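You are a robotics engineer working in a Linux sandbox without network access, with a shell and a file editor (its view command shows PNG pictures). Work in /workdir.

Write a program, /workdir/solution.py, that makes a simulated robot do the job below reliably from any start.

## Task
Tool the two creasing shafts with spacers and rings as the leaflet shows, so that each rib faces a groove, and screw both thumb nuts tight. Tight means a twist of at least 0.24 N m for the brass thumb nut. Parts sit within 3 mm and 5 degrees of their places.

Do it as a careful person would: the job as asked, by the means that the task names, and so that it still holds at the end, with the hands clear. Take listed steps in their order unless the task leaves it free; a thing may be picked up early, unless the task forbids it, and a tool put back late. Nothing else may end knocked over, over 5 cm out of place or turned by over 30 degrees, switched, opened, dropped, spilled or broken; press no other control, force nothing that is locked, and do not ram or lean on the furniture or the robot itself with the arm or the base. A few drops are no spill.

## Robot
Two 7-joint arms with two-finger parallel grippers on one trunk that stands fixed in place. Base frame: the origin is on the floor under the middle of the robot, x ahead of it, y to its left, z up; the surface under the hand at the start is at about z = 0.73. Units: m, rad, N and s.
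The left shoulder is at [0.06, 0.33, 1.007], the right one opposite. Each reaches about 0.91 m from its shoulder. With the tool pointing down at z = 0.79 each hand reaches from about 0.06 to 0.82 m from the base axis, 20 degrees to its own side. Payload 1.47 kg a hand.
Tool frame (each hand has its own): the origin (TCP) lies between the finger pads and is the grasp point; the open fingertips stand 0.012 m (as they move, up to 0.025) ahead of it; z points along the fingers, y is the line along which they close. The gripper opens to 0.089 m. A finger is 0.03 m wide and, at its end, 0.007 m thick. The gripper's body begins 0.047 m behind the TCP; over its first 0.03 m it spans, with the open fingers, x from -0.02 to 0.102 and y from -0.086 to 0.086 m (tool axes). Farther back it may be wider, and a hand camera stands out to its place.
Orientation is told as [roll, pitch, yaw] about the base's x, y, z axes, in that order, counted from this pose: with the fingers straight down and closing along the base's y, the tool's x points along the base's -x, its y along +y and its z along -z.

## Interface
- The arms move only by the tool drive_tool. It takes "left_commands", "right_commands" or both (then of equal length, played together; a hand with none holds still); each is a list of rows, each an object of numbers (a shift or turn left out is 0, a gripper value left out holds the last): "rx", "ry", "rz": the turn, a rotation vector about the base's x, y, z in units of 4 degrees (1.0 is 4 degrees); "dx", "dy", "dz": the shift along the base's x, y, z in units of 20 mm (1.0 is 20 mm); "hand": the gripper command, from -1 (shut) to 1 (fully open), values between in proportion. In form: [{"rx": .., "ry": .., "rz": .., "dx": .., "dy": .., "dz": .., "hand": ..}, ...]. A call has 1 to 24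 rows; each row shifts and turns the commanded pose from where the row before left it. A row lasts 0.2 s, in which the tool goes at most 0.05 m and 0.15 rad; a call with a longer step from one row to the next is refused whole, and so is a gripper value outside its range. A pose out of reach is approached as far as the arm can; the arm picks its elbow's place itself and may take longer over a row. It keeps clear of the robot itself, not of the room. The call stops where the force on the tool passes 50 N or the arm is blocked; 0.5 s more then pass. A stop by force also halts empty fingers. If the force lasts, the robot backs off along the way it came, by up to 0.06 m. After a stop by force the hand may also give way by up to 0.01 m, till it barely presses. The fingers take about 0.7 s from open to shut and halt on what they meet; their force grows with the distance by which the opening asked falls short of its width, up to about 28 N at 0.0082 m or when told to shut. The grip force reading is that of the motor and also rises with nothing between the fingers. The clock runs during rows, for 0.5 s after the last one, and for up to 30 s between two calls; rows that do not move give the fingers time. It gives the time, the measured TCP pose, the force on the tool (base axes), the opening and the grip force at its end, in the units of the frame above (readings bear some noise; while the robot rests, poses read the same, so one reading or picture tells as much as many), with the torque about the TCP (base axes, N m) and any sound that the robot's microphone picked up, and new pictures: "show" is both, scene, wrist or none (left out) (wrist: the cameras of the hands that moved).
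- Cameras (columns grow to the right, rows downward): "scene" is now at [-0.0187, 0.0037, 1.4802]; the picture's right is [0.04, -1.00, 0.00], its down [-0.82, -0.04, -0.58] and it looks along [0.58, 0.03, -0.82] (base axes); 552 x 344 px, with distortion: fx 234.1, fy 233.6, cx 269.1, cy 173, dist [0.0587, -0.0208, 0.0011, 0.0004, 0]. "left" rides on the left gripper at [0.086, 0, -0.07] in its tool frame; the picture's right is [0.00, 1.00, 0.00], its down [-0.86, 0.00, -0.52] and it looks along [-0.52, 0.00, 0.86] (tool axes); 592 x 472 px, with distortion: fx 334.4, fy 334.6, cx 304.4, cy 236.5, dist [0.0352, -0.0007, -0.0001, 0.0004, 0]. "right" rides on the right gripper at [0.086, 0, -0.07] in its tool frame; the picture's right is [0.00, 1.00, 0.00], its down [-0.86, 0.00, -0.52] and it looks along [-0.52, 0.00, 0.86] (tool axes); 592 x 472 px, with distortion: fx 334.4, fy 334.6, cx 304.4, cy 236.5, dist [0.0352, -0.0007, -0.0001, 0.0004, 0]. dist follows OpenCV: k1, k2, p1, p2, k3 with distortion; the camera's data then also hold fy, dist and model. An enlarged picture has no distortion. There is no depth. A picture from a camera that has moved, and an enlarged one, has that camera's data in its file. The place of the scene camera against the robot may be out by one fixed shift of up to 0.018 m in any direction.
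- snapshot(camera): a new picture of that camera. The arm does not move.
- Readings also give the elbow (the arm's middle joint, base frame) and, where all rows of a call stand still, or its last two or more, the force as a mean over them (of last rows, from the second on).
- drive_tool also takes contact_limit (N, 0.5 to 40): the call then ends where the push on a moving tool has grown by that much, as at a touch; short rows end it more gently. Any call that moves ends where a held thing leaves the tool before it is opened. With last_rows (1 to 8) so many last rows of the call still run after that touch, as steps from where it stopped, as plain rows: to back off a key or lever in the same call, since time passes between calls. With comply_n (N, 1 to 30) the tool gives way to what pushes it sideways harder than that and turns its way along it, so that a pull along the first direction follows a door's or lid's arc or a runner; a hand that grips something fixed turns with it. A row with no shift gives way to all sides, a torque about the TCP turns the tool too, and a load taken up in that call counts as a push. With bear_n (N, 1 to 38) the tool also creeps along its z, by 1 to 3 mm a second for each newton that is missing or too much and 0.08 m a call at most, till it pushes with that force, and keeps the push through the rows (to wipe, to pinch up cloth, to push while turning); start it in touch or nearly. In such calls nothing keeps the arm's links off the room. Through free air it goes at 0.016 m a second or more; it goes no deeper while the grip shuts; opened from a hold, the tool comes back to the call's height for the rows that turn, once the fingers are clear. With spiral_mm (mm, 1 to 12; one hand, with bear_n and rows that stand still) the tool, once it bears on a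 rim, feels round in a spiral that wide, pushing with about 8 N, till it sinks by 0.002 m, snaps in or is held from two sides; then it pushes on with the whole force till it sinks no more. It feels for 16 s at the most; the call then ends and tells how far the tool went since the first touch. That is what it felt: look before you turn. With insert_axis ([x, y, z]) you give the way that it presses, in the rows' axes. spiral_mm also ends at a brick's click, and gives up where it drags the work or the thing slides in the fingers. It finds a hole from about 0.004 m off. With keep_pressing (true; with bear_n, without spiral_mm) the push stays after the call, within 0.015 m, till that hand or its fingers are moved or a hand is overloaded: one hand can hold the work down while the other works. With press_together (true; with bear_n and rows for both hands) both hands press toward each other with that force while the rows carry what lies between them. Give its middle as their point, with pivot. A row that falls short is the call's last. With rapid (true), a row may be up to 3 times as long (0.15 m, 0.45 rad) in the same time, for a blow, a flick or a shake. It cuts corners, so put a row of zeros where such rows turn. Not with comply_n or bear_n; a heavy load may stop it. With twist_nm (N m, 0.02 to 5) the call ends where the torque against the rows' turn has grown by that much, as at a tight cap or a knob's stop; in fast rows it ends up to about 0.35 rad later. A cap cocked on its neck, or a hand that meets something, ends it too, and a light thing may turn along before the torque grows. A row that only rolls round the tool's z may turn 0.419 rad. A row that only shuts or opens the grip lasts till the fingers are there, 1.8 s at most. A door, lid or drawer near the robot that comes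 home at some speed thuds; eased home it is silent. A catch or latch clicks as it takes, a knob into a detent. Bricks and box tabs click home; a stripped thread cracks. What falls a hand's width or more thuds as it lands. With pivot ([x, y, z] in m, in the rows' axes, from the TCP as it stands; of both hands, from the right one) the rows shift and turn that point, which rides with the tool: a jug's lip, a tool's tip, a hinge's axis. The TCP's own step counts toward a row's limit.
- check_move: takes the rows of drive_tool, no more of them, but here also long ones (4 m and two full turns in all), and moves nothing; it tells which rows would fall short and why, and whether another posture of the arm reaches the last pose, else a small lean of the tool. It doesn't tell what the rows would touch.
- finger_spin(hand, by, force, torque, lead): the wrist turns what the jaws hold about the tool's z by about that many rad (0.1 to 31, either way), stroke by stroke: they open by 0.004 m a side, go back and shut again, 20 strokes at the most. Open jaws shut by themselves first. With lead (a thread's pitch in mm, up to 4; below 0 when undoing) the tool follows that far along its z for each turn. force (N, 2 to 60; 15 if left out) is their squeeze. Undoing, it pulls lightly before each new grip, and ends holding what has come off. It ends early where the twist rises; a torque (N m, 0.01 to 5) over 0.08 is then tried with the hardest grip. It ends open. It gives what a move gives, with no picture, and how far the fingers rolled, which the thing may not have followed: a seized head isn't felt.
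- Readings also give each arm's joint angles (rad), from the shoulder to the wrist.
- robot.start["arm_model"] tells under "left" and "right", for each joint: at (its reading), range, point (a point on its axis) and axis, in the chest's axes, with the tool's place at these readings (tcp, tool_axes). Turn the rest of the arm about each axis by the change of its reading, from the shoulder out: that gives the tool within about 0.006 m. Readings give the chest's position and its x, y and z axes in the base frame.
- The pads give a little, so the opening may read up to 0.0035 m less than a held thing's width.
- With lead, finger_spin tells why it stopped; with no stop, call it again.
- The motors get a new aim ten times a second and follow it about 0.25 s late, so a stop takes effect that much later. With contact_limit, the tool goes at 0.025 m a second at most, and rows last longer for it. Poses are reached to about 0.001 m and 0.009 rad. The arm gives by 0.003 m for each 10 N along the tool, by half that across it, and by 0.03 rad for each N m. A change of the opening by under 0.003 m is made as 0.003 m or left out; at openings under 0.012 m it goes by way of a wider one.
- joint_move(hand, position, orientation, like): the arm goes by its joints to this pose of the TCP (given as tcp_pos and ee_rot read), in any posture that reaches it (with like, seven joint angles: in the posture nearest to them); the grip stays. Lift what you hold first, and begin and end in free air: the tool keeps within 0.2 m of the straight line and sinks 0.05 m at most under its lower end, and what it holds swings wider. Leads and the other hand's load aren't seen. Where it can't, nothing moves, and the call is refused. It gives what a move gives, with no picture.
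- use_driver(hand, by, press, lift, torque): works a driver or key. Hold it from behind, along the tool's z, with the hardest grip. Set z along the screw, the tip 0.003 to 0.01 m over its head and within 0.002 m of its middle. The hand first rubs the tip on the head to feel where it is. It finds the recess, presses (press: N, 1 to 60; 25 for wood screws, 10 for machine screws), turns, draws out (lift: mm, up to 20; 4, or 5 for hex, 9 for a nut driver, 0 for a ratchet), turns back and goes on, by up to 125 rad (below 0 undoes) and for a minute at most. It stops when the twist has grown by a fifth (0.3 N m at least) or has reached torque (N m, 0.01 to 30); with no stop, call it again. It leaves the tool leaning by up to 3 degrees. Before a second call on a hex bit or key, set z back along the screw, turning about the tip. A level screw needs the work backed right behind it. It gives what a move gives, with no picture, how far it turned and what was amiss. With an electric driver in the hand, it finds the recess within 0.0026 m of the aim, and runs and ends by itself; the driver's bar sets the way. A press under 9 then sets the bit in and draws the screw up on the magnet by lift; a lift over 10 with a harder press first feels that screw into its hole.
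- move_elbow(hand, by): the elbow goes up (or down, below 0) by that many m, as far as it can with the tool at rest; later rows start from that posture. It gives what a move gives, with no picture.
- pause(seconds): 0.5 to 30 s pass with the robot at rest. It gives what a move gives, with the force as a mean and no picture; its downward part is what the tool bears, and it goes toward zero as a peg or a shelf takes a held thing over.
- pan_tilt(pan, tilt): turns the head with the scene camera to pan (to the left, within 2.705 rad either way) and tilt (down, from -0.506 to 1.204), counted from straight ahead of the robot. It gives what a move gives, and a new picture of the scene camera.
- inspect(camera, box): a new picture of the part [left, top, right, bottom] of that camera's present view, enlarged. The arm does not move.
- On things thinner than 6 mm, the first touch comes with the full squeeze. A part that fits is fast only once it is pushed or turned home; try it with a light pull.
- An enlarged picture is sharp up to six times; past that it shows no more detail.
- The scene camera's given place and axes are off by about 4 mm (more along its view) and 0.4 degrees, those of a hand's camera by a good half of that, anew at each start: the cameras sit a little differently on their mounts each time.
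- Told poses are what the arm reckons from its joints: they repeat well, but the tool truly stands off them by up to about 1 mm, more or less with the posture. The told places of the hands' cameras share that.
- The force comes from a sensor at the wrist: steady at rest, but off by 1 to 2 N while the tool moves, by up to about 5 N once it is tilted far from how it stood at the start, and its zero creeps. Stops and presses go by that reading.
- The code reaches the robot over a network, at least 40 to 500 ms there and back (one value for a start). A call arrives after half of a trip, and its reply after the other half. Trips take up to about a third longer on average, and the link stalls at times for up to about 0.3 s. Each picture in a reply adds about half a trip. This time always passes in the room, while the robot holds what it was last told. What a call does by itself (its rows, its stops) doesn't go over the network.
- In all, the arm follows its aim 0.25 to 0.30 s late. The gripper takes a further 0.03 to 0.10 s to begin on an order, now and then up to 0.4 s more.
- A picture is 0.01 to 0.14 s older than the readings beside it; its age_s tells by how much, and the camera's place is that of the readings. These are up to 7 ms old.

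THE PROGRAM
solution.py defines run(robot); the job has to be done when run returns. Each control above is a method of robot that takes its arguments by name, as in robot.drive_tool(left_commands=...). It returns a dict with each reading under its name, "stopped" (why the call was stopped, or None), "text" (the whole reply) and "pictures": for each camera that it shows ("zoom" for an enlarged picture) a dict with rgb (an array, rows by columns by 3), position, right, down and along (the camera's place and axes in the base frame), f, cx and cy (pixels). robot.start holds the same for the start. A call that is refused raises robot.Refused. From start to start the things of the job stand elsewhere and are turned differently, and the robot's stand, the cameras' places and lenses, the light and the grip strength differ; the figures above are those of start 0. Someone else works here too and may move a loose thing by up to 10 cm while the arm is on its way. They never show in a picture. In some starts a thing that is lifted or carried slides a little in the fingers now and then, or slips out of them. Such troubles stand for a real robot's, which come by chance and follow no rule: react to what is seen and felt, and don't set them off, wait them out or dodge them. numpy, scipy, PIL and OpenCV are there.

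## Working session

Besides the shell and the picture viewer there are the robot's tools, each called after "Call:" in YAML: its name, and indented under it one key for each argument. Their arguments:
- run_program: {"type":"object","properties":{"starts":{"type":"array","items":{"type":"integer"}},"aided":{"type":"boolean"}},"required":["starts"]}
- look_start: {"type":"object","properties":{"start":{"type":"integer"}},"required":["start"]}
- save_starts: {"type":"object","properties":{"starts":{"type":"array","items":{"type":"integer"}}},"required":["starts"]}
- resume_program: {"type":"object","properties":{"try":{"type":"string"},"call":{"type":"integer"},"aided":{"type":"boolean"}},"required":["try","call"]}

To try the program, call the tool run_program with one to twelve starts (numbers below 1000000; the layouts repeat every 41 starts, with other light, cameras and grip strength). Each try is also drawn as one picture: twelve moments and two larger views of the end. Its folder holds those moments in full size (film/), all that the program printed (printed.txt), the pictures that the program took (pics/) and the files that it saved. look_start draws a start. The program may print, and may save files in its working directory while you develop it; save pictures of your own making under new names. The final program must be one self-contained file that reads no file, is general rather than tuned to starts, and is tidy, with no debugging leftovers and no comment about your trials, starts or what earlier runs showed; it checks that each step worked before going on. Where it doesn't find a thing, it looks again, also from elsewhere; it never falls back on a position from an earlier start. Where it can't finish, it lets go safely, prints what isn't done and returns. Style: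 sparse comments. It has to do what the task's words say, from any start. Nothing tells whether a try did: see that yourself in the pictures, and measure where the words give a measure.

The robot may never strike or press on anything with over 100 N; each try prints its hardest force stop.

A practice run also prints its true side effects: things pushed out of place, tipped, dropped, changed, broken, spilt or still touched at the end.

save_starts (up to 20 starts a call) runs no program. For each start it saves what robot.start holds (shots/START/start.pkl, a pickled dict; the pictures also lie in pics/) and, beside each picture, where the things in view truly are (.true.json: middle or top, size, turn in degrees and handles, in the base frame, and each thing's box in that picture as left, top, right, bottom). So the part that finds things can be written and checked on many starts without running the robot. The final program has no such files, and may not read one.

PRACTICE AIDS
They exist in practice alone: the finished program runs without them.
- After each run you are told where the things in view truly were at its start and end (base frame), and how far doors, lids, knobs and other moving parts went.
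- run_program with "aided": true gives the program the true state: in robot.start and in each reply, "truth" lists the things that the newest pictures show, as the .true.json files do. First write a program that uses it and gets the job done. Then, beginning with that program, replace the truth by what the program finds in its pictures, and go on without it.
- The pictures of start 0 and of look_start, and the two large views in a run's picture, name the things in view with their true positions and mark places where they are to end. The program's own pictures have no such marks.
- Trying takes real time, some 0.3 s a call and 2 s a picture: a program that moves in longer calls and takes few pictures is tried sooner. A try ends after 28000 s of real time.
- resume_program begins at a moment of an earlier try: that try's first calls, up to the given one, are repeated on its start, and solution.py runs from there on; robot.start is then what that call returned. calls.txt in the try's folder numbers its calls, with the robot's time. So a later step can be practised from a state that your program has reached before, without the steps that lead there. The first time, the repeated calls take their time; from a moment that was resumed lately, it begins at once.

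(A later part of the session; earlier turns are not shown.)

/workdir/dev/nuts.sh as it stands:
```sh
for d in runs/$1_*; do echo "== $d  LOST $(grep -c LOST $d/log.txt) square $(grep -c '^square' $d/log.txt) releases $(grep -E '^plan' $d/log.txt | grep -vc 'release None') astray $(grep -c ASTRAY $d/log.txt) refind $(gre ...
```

```bash
cd /workdir; bash dev/nuts.sh 034 | cut -c1-200; echo; grep -v YAW runs/034_start101/log.txt | sed -n '/state_15/,$p' | cut -c1-250; grep -n survey runs/034_start101/log.txt | cut -c1-700; grep -B8 -A8 "stops so far" runs/034_start92/log.txt | grep -v YAW | head -40 | cut -c1-300
```

```text
== runs/034_start100  LOST 0 square 1 releases 0 astray 0 refind 0 empty 1 surveys 1
0.2 0.24 0.13 0.06 0.04 0.01 0.02 0.04 0.05 0.03 0.08 0.03 0.1 0.02 0.11 0.02 0.13 0.05 0.15 0.06 0.22 0.37 | w=0.0348   turned 38.43 0.0 0.37 [-0.1 -0.2  0.3] 919.3
0.21 0.1 0.03 0.04 0.01 0.03 0.03 0.04 0.0 -0.01 0.04 0.05 0.02 0.02 0.05 0.05 0.05 0.11 0.15 0.34 0.4 | w=0.0348   turned 38.1 0.0 0.4 [0.2 0.3 0.2] 1144.6
0.271 0.311 0.401 | w=0.0352   turned 0.04 0.0 0.401 [-3.2 -0.1  0.4] 1162.9
PROOF left [ 0.34 -0.01  0.87] 0.0352 [0.04, 0.4]
PROOF left [ 0.46 -0.06  0.87] 0.0348 [0.0, 0.27, 0.39]
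== runs/034_start101  LOST 2 square 1 releases 8 astray 0 refind 0 empty 0 surveys 4
0.15 0.03 -0.01 0.03 -0.01 0.03 0.02 -0.0 0.02 -0.01 0.04 0.03 0.02 0.03 0.04 0.05 0.05 0.13 0.23 0.38 | w=0.0349   turned 38.11 0.0 0.38 [-0.4  0.   0.3] 940.8
== runs/034_start103  LOST 2 square 0 releases 4 astray 0 refind 0 empty 0 surveys 1
0.16 0.06 0.03 0.02 -0.03 -0.01 0.0 0.0 0.02 0.01 0.02 -0.01 0.051 0.05 0.081 0.05 0.101 0.11 0.07 0.28 0.34 0.37 | w=0.0347   turned 38.36 0.0 0.37 [0.6 0.  0. ] 982.8
0.22 0.23 0.09 -0.01 0.03 0.031 0.02 0.04 0.031 0.041 0.031 0.04 0.031 0.051 0.061 0.051 0.081 0.09 0.121 0.172 0.342 0.402 | w=0.0347   turned 38.29 0.0 0.402 [-3.   0.1  0.7] 1195.1
0.189 0.33 0.36 | w=0.0351   turned 0.05 0.0 0.36 [-0.4 -0.1  0.1] 1212.6
PROOF left [ 0.66 -0.    0.87] 0.0351 [0.1, 0.37]
PROOF left [0.66 0.12 0.87] 0.0347 [0.06, 0.25, 0.44]
== runs/034_start92  LOST 0 square 0 releases 0 astray 0 refind 0 empty 2 surveys 1
0.22 0.43 | w=0.0349   turned 37.69 0.0 0.43 [ 0.  -0.5  0.3] 869.8
0.109 0.062 -0.031 -0.001 -0.0 0.02 0.03 0.03 0.04 0.01 0.03 0.04 0.04 0.05 0.05 0.06 0.09 0.1 0.201 0.421 | w=0.0349   turned 38.04 0.0 0.421 [ 0.8 -0.1 -0.4] 1113.4
0.129 0.339 0.49 | w=0.0349   turned 0.04 0.0 0.49 [ 1.3 -2.4 -0.1] 1132.2
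PROOF right [ 0.37 -0.08  0.87] 0.0349 [0.0, 0.26, 0.52]
PROOF right [ 0.5  -0.1   0.87] 0.0353 [-0.0, 0.17, 0.43]
== runs/034_start94  LOST 0 square 1 releases 0 astray 0 refind 0 empty 1 surveys 1
0.199 0.318 0.469 | w=0.0347   turned 37.85 0.0 0.469 [-0.2 -0.6  0.5] 930.9
0.222 0.24 0.181 0.09 0.05 0.04 0.071 0.08 0.011 0.11 0.091 0.12 0.041 0.091 0.11 0.141 0.101 -0.008 0.15 0.17 0.18 0.19 0.21 0.161 0.341 0.361 | w=0.0347   turned 38.68 0.0 0.361 [-0.1  0.4 -0.2] 119
0.09 0.31 0.45 | w=0.0353   turned 0.05 0.0 0.45 [-0.7 -0.8  2.5] 1208.4
PROOF left [0.62 0.07 0.87] 0.0353 [-0.01, 0.22, 0.48]
PROOF left [0.63 0.19 0.87] 0.0347 [-0.02, 0.31, 0.37]
== runs/034_start95  LOST 0 square 2 releases 0 astray 0 refind 0 empty 0 surveys 1
0.259 0.281 0.431 | w=0.0348   turned 37.44 0.0 0.431 [-1.1  0.3  0.5] 949.1
0.25 0.38 | w=0.0348   turned 37.44 0.0 0.38 [-0.1 -0.8  0.2] 1168.3
0.07 0.4 | w=0.0352   turned 0.04 0.0 0.4 [-0.9 -3.2  0.6] 1186.7
PROOF right [0.45 0.01 0.87] 0.0352 [0.07, 0.39]
PROOF right [ 0.56 -0.05  0.87] 0.0348 [0.02, 0.2, 0.37]
== runs/034_start97  LOST 0 square 1 releases 0 astray 0 refind 0 empty 0 surveys 1
0.19 0.4 | w=0.0348   turned 37.56 0.0 0.4 [-0.5 -0.4  0.3] 850.8
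0.191 0.38 | w=0.0348   turned 37.57 0.0 0.38 [-0.2 -0.2  0.5] 1058.8
0.088 0.428 | w=0.0348   turned 0.04 0.0 0.428 [-2.5 -0.5 -0.1] 1077.6
PROOF right [ 0.51 -0.02  0.87] 0.0348 [0.03, 0.21, 0.48]
PROOF right [ 0.63 -0.02  0.87] 0.0348 [-0.01, 0.24, 0.26, 0.06, 0.07, 0.05, 0.04, 0.03, 0.03, 0.02, 0.03]
== runs/034_start98  LOST 1 square 2 releases 0 astray 0 refind 0 empty 0 surveys 1
0.211 0.339 0.29 0.19 0.059 -0.011 0.02 0.039 0.03 0.01 0.03 0.03 -0.001 0.04 0.019 0.05 0.059 0.09 0.161 0.229 0.209 0.32 0.36 | w=0.0348   turned 38.16 0.0 0.36 [ 0.4 -0.2 -0.1] 995.7
0.16 0.33 0.52 | w=0.0348   turned 37.93 0.0 0.52 [ 0.  -0.6 -0.3] 1225.2
0.189 0.279 0.439 | w=0.0348   turned 0.04 0.0 0.439 [3.4 0.6 0.1] 1245.6
PROOF right [ 0.54 -0.11  0.87] 0.0348 [0.05, 0.43]
PROOF right [0.54 0.01 0.87] 0.0351 [0.01, 0.31, 0.35]

checkpoint state_15_571.txt thumb nut rib
plan thumb nut rib left [0.5   0.457 0.741] tilt -0.52 w 0.036 az 1.58 -2.25 spot [ 0.44378498 -0.025277    0.73624718] release -0.09 cost 4.2
  seen []
survey [('thu', 0.5, 0.458, 0.93, 0.39)]
plan thumb nut rib left [0.5   0.458 0.744] tilt -0.52 w 0.036 az 1.57 -2.25 spot [ 0.44378498 -0.025277    0.73624718] release -0.13 cost 4.2
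  seen [('thu', 0.4998, 0.456, 0.7345, 0.67, 0.24, '')]
plan thumb nut rib left [0.501 0.458 0.742] tilt 0.0 w 0.036 az 1.57 1.57 spot None release None cost 0.0
  close [-0.6 -1.4 -0.2] 0.92 0.42 inf
plan thumb nut rib left [0.5   0.456 0.742] tilt -0.52 w 0.036 az 1.47 -2.25 spot [ 0.44378498 -0.025277    0.73624718] release -0.1 cost 3.4
  close [ 4.  14.1 11. ] 0.51 1.46 inf
plan thumb nut rib left [0.504 0.47  0.753] tilt -0.25 w 0.036 az 2.2 -0.75 spot [ 0.44378498 -0.025277    0.73624718] release 1.05 cost 3.2
  close [ -4.  -13.4 -10.7] 0.85 0.35 inf
plan thumb nut rib left [0.5   0.457 0.742] tilt -0.52 w 0.036 az 1.5 -2.25 spot [ 0.44378498 -0.025277    0.73624718] release -0.17 cost 3.5
  close [ 4.  14.5 11.5] 0.44 1.52 inf
  seen []
survey []
  seen []
  seen []
  seen []
  seen []
  seen []
  seen []
  seen []
  seen []
  seen []
  seen []
  seen []
  seen []
  seen []
  seen []
  seen []
  seen []
  seen []
  seen []
  seen []
  seen []
  seen []
  seen []
  seen []
  seen []
3:survey [('gre', 0.703, 0.368, 0.98), ('red', 0.695, 0.056, 0.98), ('rib', 0.708, 0.196, 0.98), ('thu', 0.433, -0.313, 0.98), ('gre', 0.448, -0.21, 0.98), ('blu', 0.69, -0.305, 0.98), ('red', 0.461, -0.057, 0.97), ('red', 0.52, 0.314, 0.97), ('rib', 0.434, 0.276, 0.97), ('rib', 0.436, 0.397, 0.97), ('red', 0.564, 0.463, 0.95), ('gro', 0.605, -0.194, 0.94), ('gro', 0.424, 0.009, 0.93), ('gro', 0.72, -0.219, 0.92), ('blu', 0.637, 0.457, 0.87, 0.35), ('thu', 0.499, 0.454, 0.52)]
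117:survey [('red', 0.694, 0.056, 0.98), ('rib', 0.707, 0.196, 0.97), ('gro', 0.719, -0.218, 0.93), ('thu', 0.432, -0.313, 0.92), ('red', 0.563, 0.462, 0.92), ('blu', 0.636, 0.456, 0.89, 0.35)]
251:survey [('thu', 0.5, 0.458, 0.93, 0.39)]
263:survey []
  thread [-0.1 -0.3  0.1] depth 29.6 [ 0.3 -0.2  0.1] [0.01 0.04 0.04] 0.034
  seated red spacer 0.98 0.98 [-0.1 -0.5 -0. ]  589.5
checkpoint state_13_354.txt red spacer groove
plan red spacer groove left [0.301 0.357 0.739] tilt 0.12 w 0.035 az 3.93 3.93 spot None release None cost 1.5
  seen [('red', 0.301, 0.3561, 0.7336, 0.91, 0.31, '')]
plan red spacer groove left [0.301 0.358 0.739] tilt 0.12 w 0.035 az 3.93 3.93 spot None release None cost 0.7
  close [-0.3 -0.4  0.7] 0.98 0.31 0.0
  stop left [0.305  0.358  0.7718] [2.3 0.1 4.8] [-0.03 -0.11  0.01] 0.0 ['stops so far: 1, the hardest at 50 N', 'stopped in row 1 (left hand): the force on the tool passed its limit at 50 N (the readings are from after the ']
  empty 0.0
  seen [('red', 0.2953, 0.3639, 0.7328, 0.97, 0.21, '')]
plan red spacer groove left [0.295 0.365 0.739] tilt 0.12 w 0.035 az 3.93 3.93 spot None release None cost 0.8
  close [ 0.2 -0.   0.2] 0.98 0.21 0.0
  empty 0.0
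  seen [('red', 0.2869, 0.3742, 0.7315, 0.92, 0.0, '')]
plan red spacer groove left [0.287 0.374 0.738] tilt 0.12 w 0.035 az 3.93 3.93 spot None release None cost 1.1
  close [ 0.2  0.1 -1.9] 0.97 0.0 -0.0
--
checkpoint state_14_399.txt thumb nut groove
plan thumb nut groove left [0.412 0.328 0.742] tilt 0.0 w 0.036 az 3.93 3.93 spot None release None cost 0.0
  seen [('thu', 0.4128, 0.3287, 0.733, 0.79, 0.01, '')]
plan thumb nut groove left [0.413 0.329 0.741] tilt 0.0 w 0.036 az 3.93 3.93 spot None release None cost 0.0
  close [-0.8 -1.4  3. ] 1.0 0.01 0.0
  held 0.0359 [-0.   0.  28.3] [ 0.1  0.4 28.1]
  sight part 0.99 [-0.4  0.4  0.6] tilt -0.002 spin 0.0 False tip 0.69 [-0.1 -0.1  0. ] 0.0359
  stop left [ 0.3739 -0.0769  0.9092] [ 0.2 -0.3  0.6] [ 0.02 -0.06  0.02] 0.0359 ['stops so far: 1, the hardest at 50 N', 'stopped in row 18 (left hand): the force on the tool changed by as much as was asked; the commanded pose now l']
  thread [ 0.  -0.2  1.8] depth 9.7 [ 0.2 -0.3  0.6] [ 0.02 -0.06  0.02] 0.0359
  seated thumb nut 0.97 0.97 [ 0.2 -0.  -0.3]  695.3
strokes left 0.0 1.79 5.4
  seated thumb nut 1.0 1.0 [ 0.3 -0.1 -0.4]  706.8
  grip [-0.6 -0.1 -0.1] 0.0359
  turned 5.4 7.4 0.041 [-2.5 -0.9  0. ] 723.6
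--
  turned 20.79 3.7 -0.02 [ 0.7 -0.9 -2.7] 783.3
  grip [0.1 0.7 2.4] 0.0349
  turned 26.03 2.5 0.031 [ 1.6 -2.8  0.1] 802.8
  grip [-0.9  2.4  1. ] 0.0349
  turned 31.27 1.2 -0.03 [ 0.5 -1.2 -2.2] 822.7
  grip [ 0.  -0.2  0.1] 0.0349
  turned 36.51 0.0 0.033 [ 1.7 -4.7 -0.1] 852.5
  grip [-0.1  0.4  2.4] 0.0349
```

```bash
cd /workdir; ls; wc -l src/*
```

```text
dev
pics
runs
shots
solution.py
src
start0
    6 src/00_head.py
  273 src/10_vision.py
   82 src/20_stand.py
  299 src/30_parts.py
  181 src/35_bench.py
  130 src/40_hand.py
  195 src/45_plan.py
  163 src/50_arm.py
   80 src/55_debug.py
  537 src/60_job.py
 1946 total
```

```bash
cd /workdir; cat src/00_head* src/10_vision* src/20_stand*
```

```text
import contextlib
import itertools

import cv2
import numpy as np
from scipy.spatial.transform import Rotation
def unit(v):
    return v / np.linalg.norm(v, axis=-1, keepdims=True)


def wrap(a):
    return (a + np.pi) % (2 * np.pi) - np.pi


def heading(v):
    return float(np.arctan2(v[1], v[0]))


def toward(angle):
    return np.array([np.cos(angle), np.sin(angle), 0.0])


def turn(rotvec):
    return Rotation.from_rotvec(rotvec).as_matrix()


class Pose:
    def __init__(self, p, R=None):
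        self.p = np.array(p, float)
        self.R = np.eye(3) if R is None else np.array(R, float)

    def __call__(self, points):
        return np.asarray(points) @ self.R.T + self.p

    def __mul__(self, other):
        return Pose(self(other.p), self.R @ other.R)

    def inverse(self):
        return Pose(-self.R.T @ self.p, self.R.T)

    def nudged(self, step):
        return self * Pose(step[:3], turn(step[3:6]))

    @property
    def yaw(self):
        return heading(self.R[:, 0])

    @property
    def lean(self):
        return float(np.arccos(np.clip(self.R[2, 2], -1, 1)))


def upright(p, yaw=0.0):
    return Pose(p, turn([0, 0, yaw]))


class View:
    """A picture with its camera; mount is the correction of the camera's told pose."""

    def __init__(self, picture, mount=None):
        self.rgb = np.asarray(picture["rgb"], np.float32)
        self.size = np.array(self.rgb.shape[1::-1])
        axes = np.column_stack([picture[k] for k in ("right", "down", "along")])
        self.told = Pose(picture["position"], Rotation.from_matrix(axes).as_matrix())
        self.camera = self.told if mount is None else self.told.nudged(mount)
        self.f = np.array([picture["f"], picture.get("fy", picture["f"])], float)
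        self.c = np.array([picture["cx"], picture["cy"]], float)
        self.dist = np.array(picture.get("dist", np.zeros(5)), float)
        self.soft = cv2.GaussianBlur(self.rgb, (0, 0), 0.8)
        self.fields = {}

    def project(self, points, camera=None):
        camera = camera or self.camera
        local = (np.asarray(points) - camera.p) @ camera.R
        depth = np.maximum(local[..., 2], 1e-3)
        x, y = np.clip(local[..., 0] / depth, -3, 3), np.clip(local[..., 1] / depth, -3, 3)
        k1, k2, p1, p2, k3 = self.dist
        r2 = np.minimum(x * x + y * y, 2.5)
        gain = 1 + r2 * (k1 + r2 * (k2 + r2 * k3))
        u = x * gain + 2 * p1 * x * y + p2 * (r2 + 2 * x * x)
        v = y * gain + 2 * p2 * x * y + p1 * (r2 + 2 * y * y)
        return np.stack([u, v], -1) * self.f + self.c

    def rays(self, pixels):
        matrix = np.array([[self.f[0], 0, self.c[0]], [0, self.f[1], self.c[1]], [0, 0, 1]])
        flat = cv2.undistortPoints(np.array(pixels, float).reshape(-1, 1, 2), matrix, self.dist)[:, 0]
        return np.column_stack([flat, np.ones(len(flat))]) @ self.camera.R.T

    def on_level(self, pixels, z):
        rays = self.rays(pixels)
        return self.camera.p + rays * ((z - self.camera.p[2]) / np.minimum(rays[:, 2], -1e-3))[:, None]

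    def inside(self, pixels, margin=1):
        return np.all((pixels >= margin) & (pixels <= self.size - 1 - margin), axis=-1)

    def sample(self, pixels, image=None):
        image = self.soft if image is None else image
        grid = np.asarray(pixels, np.float32)
        shape = grid.shape[:-1]
        grid = grid.reshape(shape[0], -1, 2)
        values = cv2.remap(image, grid, None, cv2.INTER_LINEAR, borderMode=cv2.BORDER_REPLICATE)
        return values.reshape(shape + image.shape[2:])

    def colours(self, points):
        return self.sample(self.project(points))

    def scale(self, point):
        """Pixels per metre at a point."""
        return self.f[0] / max((point - self.camera.p) @ self.camera.R[:, 2], 1e-3)


# An outline is an array of rows [x, y, z, tangent x, y, z] in its thing's own frame.
def arc(radius, z, middle=0.0, half=np.pi, count=48):
    a = middle + half * (2 * (np.arange(count) + 0.5) / count - 1)
    zero = np.zeros(count)
    return np.column_stack([radius * np.cos(a), radius * np.sin(a), zero + z, -np.sin(a), np.cos(a), zero])


def segment(a, b, count, inset=0.08):
    a, b = np.array(a, float), np.array(b, float)
    points = a + np.linspace(inset, 1 - inset, count)[:, None] * (b - a)
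    return np.hstack([points, np.tile(unit(b - a), (count, 1))])


def flanks(radius, low, high, eye, count):
    """The two lines in which an upright cylinder is seen to end."""
    spread = np.arccos(min(radius / max(np.hypot(eye[0], eye[1]), 1e-6), 1.0))
    feet = [radius * toward(heading(eye) + side * spread) for side in (-1, 1)]
    return np.vstack([segment(f + [0, 0, low], f + [0, 0, high], count) for f in feet])


def frame(x0, x1, y0, y1, z, step):
    corners = [(x0, y0, z), (x1, y0, z), (x1, y1, z), (x0, y1, z)]
    sides = zip(corners, corners[1:] + corners[:1])
    return np.vstack([segment(a, b, max(3, int(np.linalg.norm(np.subtract(a, b)) / step))) for a, b in sides])


def normals_of(view, pose, outline):
    pixels = view.project(pose(outline[:, :3]))
    along = unit(view.project(pose(outline[:, :3] + 1e-4 * outline[:, 3:])) - pixels + 1e-12)
    return pixels, along[:, ::-1] * [1, -1], along


def edge_profiles(view, pose, outline, reach):
    """Edge strength across each point of an outline, from -reach to reach pixels."""
    pixels, across, along = normals_of(view, pose, outline)
    offsets = np.arange(-np.ceil(reach) - 1, np.ceil(reach) + 1.25, 0.5)
    grid = pixels[:, None] + offsets[None, :, None] * across[:, None]
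    profile = np.mean([view.sample(grid + k * along[:, None]) for k in (-1.5, 0, 1.5)], axis=0)
    profile = np.sqrt(profile + 12)
    strength = np.linalg.norm(profile[:, 4:] - profile[:, :-4], axis=2)
    return pixels, across, offsets[2:-2], strength * view.inside(grid[:, 2:-2], 2)


class Matches:
    """Edges found in one picture near the points of an outline."""

    def __init__(self, view, pose, outline, reach):
        pixels, across, offsets, strength = edge_profiles(view, pose, outline, reach)
        middle = strength[:, 1:-1]
        peaks = (middle >= strength[:, :-2]) & (middle > strength[:, 2:]) & (middle > 0.35)
        merit = peaks * np.sqrt(middle) * np.exp(-0.5 * (offsets[1:-1] / (0.6 * reach)) ** 2)
        best = merit.argmax(axis=1) + 1
        rows = np.arange(len(best))
        left, top, right = (strength[rows, best + k] for k in (-1, 0, 1))
        shift = offsets[best] + 0.25 * (right - left) / np.maximum(2 * top - left - right, 1e-6)
        visible = view.inside(pixels, 3)
        keep = peaks.any(axis=1) & visible
        self.view, self.visible = view, int(visible.sum())
        self.points, self.across = outline[keep, :3], across[keep]
        self.pixels = (pixels + shift[:, None] * across)[keep]
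        self.weight = np.sqrt(np.minimum(top[keep] / 1.5, 1.0))

    def errors(self, pose, camera=None):
        return np.sum((self.view.project(pose(self.points), camera) - self.pixels) * self.across, axis=1)

    def support(self, pose, within):
        return float(np.sum(np.abs(self.errors(pose)) < within)) / max(self.visible, 20)


def robust_solve(errors, weight, spread, noise, start=None):
    """Parameters with a zero-mean prior of the given spread that minimise the errors, outliers aside."""
    spread = np.asarray(spread, float)
    x = np.zeros(len(spread)) if start is None else np.array(start, float)
    free = np.flatnonzero(spread > 0)
    for _ in range(2):
        base = errors(x)
        slopes = np.column_stack([(errors(x + 1e-5 * np.eye(len(x))[i]) - base) / 1e-5 for i in free])
        step = np.zeros(len(free))
        for _ in range(6):
            w = weight ** 2 / (noise ** 2 + (base + slopes @ step) ** 2)
            prior = 1 / spread[free] ** 2
            step = -np.linalg.solve(slopes.T @ (slopes * w[:, None]) + np.diag(prior),
                                    slopes.T @ (w * base) + prior * x[free])
        x[free] += step
    return x


def fit(views, shape, pose, spread, reaches):
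    """Pull a shape's outline onto the pictures' edges; gives the pose and the share of edges found."""
    x = np.zeros(6)
    for reach in reaches:
        now = pose.nudged(x)
        found = [Matches(v, now, shape(now.inverse()(v.camera.p)), max(reach * v.scale(now.p), 2.0)) for v in views]
        weight = np.concatenate([m.weight for m in found])
        if len(weight) < 12:
            return now, 0.0
        noise = max(0.25 * reach * views[0].scale(now.p), 0.6)
        x = robust_solve(lambda y: np.concatenate([m.errors(pose.nudged(y)) for m in found]), weight, spread, noise, x)
    now = pose.nudged(x)
    return now, float(np.mean([m.support(now, max(0.0004 * m.view.scale(now.p), 0.9)) for m in found]))


def lattice(*axes):
    return np.stack(np.meshgrid(*axes, indexing="ij"), -1).reshape(-1, len(axes))


def span(half, step):
    return np.arange(-round(half / step), round(half / step) + 1) * step


def ramp(value, low, high):
    return np.clip((value - low) / (high - low), 0, 1)


def chroma(rgb):
    logs = np.log(rgb + 4.0)
    return np.stack([logs[..., 0] - logs[..., 1], logs[..., 2] - logs[..., 1]], -1)


def edge_field(image, blur):
    """Edge direction as a double angle, near unit length at clear edges."""
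    smooth = cv2.GaussianBlur(np.sqrt(image + 12), (0, 0), blur)
    gx, gy = (cv2.Sobel(smooth, cv2.CV_32F, *order) * blur / 8 for order in ((1, 0), (0, 1)))
    xx, yy, xy = (gx * gx).sum(2), (gy * gy).sum(2), (gx * gy).sum(2)
    return np.dstack([xx - yy, 2 * xy]) / (xx + yy + 0.25 ** 2)[..., None]


def edge_scores(view, shape, pose, steps, grain):
    """How well the outline lies on edges after each of the given small changes of a pose."""
    blur = round(max(0.8, grain * view.scale(pose.p)), 1)
    if blur not in view.fields:
        view.fields[blur] = edge_field(view.rgb, blur)
    outline = shape(pose.inverse()(view.camera.p))
    across = normals_of(view, pose, outline)[1]
    double = np.column_stack([across[:, 0] ** 2 - across[:, 1] ** 2, 2 * across[:, 0] * across[:, 1]])
    points = np.einsum("kij,nj->kni", turn(steps[:, 3:]), outline[:, :3]) + steps[:, None, :3]
    return np.maximum((view.sample(view.project(pose(points)), view.fields[blur]) * double).sum(2), 0).mean(1)


def best_pose(view, shape, pose, steps, grain):
    scores = edge_scores(view, shape, pose, steps, grain) - 0.08 * np.linalg.norm(steps[:, 3:5], axis=1)
    return pose.nudged(steps[scores.argmax()])


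class Plan:
    """A picture laid onto a level plane."""

    def __init__(self, view, middle, half, z, step):
        self.x, self.y = (middle[i] + span(half[i], step) for i in (0, 1))
        self.z, self.step = z, step
        pixels = view.project(lattice(self.x, self.y, [z]).reshape(len(self.x), len(self.y), 3))
        blur = 0.4 * step * view.scale(np.r_[middle[:2], z])
        self.rgb = view.sample(pixels, cv2.GaussianBlur(view.rgb, (0, 0), max(blur, 0.4)))
        self.seen = view.inside(pixels)

    def offsets(self, half):
        return np.meshgrid(span(half, self.step), span(half, self.step), indexing="ij")

    def mean_over(self, image, kernel):
        kernel = kernel.astype(np.float32)
        return cv2.filter2D(image.astype(np.float32), -1, kernel / np.abs(kernel).sum(), borderType=cv2.BORDER_CONSTANT)

    def peaks(self, score, least, apart):
        size = 2 * int(apart / self.step) + 1
        score = score.astype(np.float32)
        found = np.argwhere((score >= cv2.dilate(score, np.ones((size, size)))) & (score > least) & self.seen)
        found = sorted(found, key=lambda ij: -score[tuple(ij)])
        return [(float(score[i, j]), np.array([self.x[i], self.y[j], self.z])) for i, j in found]
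# The stand's frame lies in the middle of its plate's top; the flats face its -y.
PLATE = np.array([0.12, 0.045, 0.02])
SHAFT_X = {"rib": -0.062, "groove": 0.062}
TIP = 0.1342
LEAD = 0.0015 / (2 * np.pi)


def label_outline(x):
    return frame(x - 0.02, x + 0.02, -0.042, -0.03, 0.0, 0.004)


def stand_shape(stacks=None):
    """Outline of the stand as seen from an eye; stacks holds the height of the parts on each shaft."""
    def shape(eye):
        x, y = PLATE[:2] - 0.0004
        pieces = [label_outline(at) for at in SHAFT_X.values()]
        for side in (-1, 1):
            if side * eye[1] < y:
                pieces.append(segment((-x, side * y, 0), (x, side * y, 0), 40, 0.02))
            if side * eye[0] < x:
                pieces.append(segment((side * x, -y, 0), (side * x, y, 0), 15, 0.05))
        outline = np.vstack(pieces)
        for name, at in SHAFT_X.items():
            stack = stacks[name] if stacks else 0.0
            outline = outline[~hidden_by_post(outline, eye, at, 0.011, TIP)]
            if stack:
                outline = outline[~hidden_by_post(outline, eye, at, 0.025, stack)]
        for name, at in SHAFT_X.items():
            if not stacks or stacks[name] < TIP - 0.01:
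                tip = tip_outline(eye - [at, 0, 0], not stacks or stacks[name] < 0.108)
                outline = np.vstack([outline, tip + [at, 0, 0, 0, 0, 0]])
        return outline
    return shape


def hidden_by_post(outline, eye, at, radius, height):
    share = np.linspace(0, 1, 24)[:, None, None] * min(height / max(eye[2], 1e-3), 1)
    path = outline[:, :3] + share * (eye - outline[:, :3])
    return np.any(np.hypot(path[..., 0] - at, path[..., 1]) < radius, axis=0)


def tip_outline(eye, bare):
    near = heading(eye)
    pieces = [flanks(0.00495, 0.119, 0.132, eye, 10), arc(0.004, TIP, count=24), arc(0.00495, 0.1338, near, 1.2, 8)]
    if bare:
        for radius, z in ((0.0099, 0.1088), (0.0075, 0.1132)):
            rim = arc(radius, z, np.pi / 2, 2.1, 24)
            pieces.append(rim[unit(rim[:, :2]) @ toward(near)[:2] > -0.3])
    return np.vstack(pieces)


def measure_tip(view, foot, stack):
    """The tip of the shaft that stands near a pose, and its support."""
    def shape(eye):
        return tip_outline(eye, stack < 0.108)

    pose = best_pose(view, shape, foot, lattice(span(0.005, 0.0005), span(0.005, 0.0005), [0], [0], [0], [0]), 0.0003)
    pose, support = fit([view], shape, pose, [0.002, 0.002, 0, 0, 0, 0], (0.001, 0.0006, 0.0004))
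    return pose([0, 0, TIP]), support


def calibrate(pictures, stand, stacks):
    """Mount correction of a hand's camera, with the stand's pose, from pictures at several turns of the wrist."""
    shape = stand_shape(stacks)
    spread = np.r_[0.003, 0.003, 0.005, [0.005] * 3, 0.004, 0.004, 0, 0, 0, 0.03, [0.0004] * 3 * len(pictures)]
    x = np.zeros(len(spread))

    def mount(y, index):
        return y[:6] + np.r_[y[12 + 3 * index:15 + 3 * index], 0, 0, 0]

    for reach in (0.008, 0.006, 0.004, 0.002, 0.001):
        pose = stand.nudged(x[6:12])
        views = [View(p, mount(x, i)) for i, p in enumerate(pictures)]
        found = [Matches(v, pose, shape(pose.inverse()(v.camera.p)), max(2.5, reach * v.scale(pose.p))) for v in views]

        def errors(y):
            moved = stand.nudged(y[6:12])
            return np.concatenate([m.errors(moved, m.view.told.nudged(mount(y, i))) for i, m in enumerate(found)])

        x = robust_solve(errors, np.concatenate([m.weight for m in found]), spread, max(0.6, 400 * reach), x)
    support = float(np.sum(np.abs(errors(x)) < 1.0)) / max(sum(m.visible for m in found), 1)
    return x[:6], stand.nudged(x[6:12]), support
```

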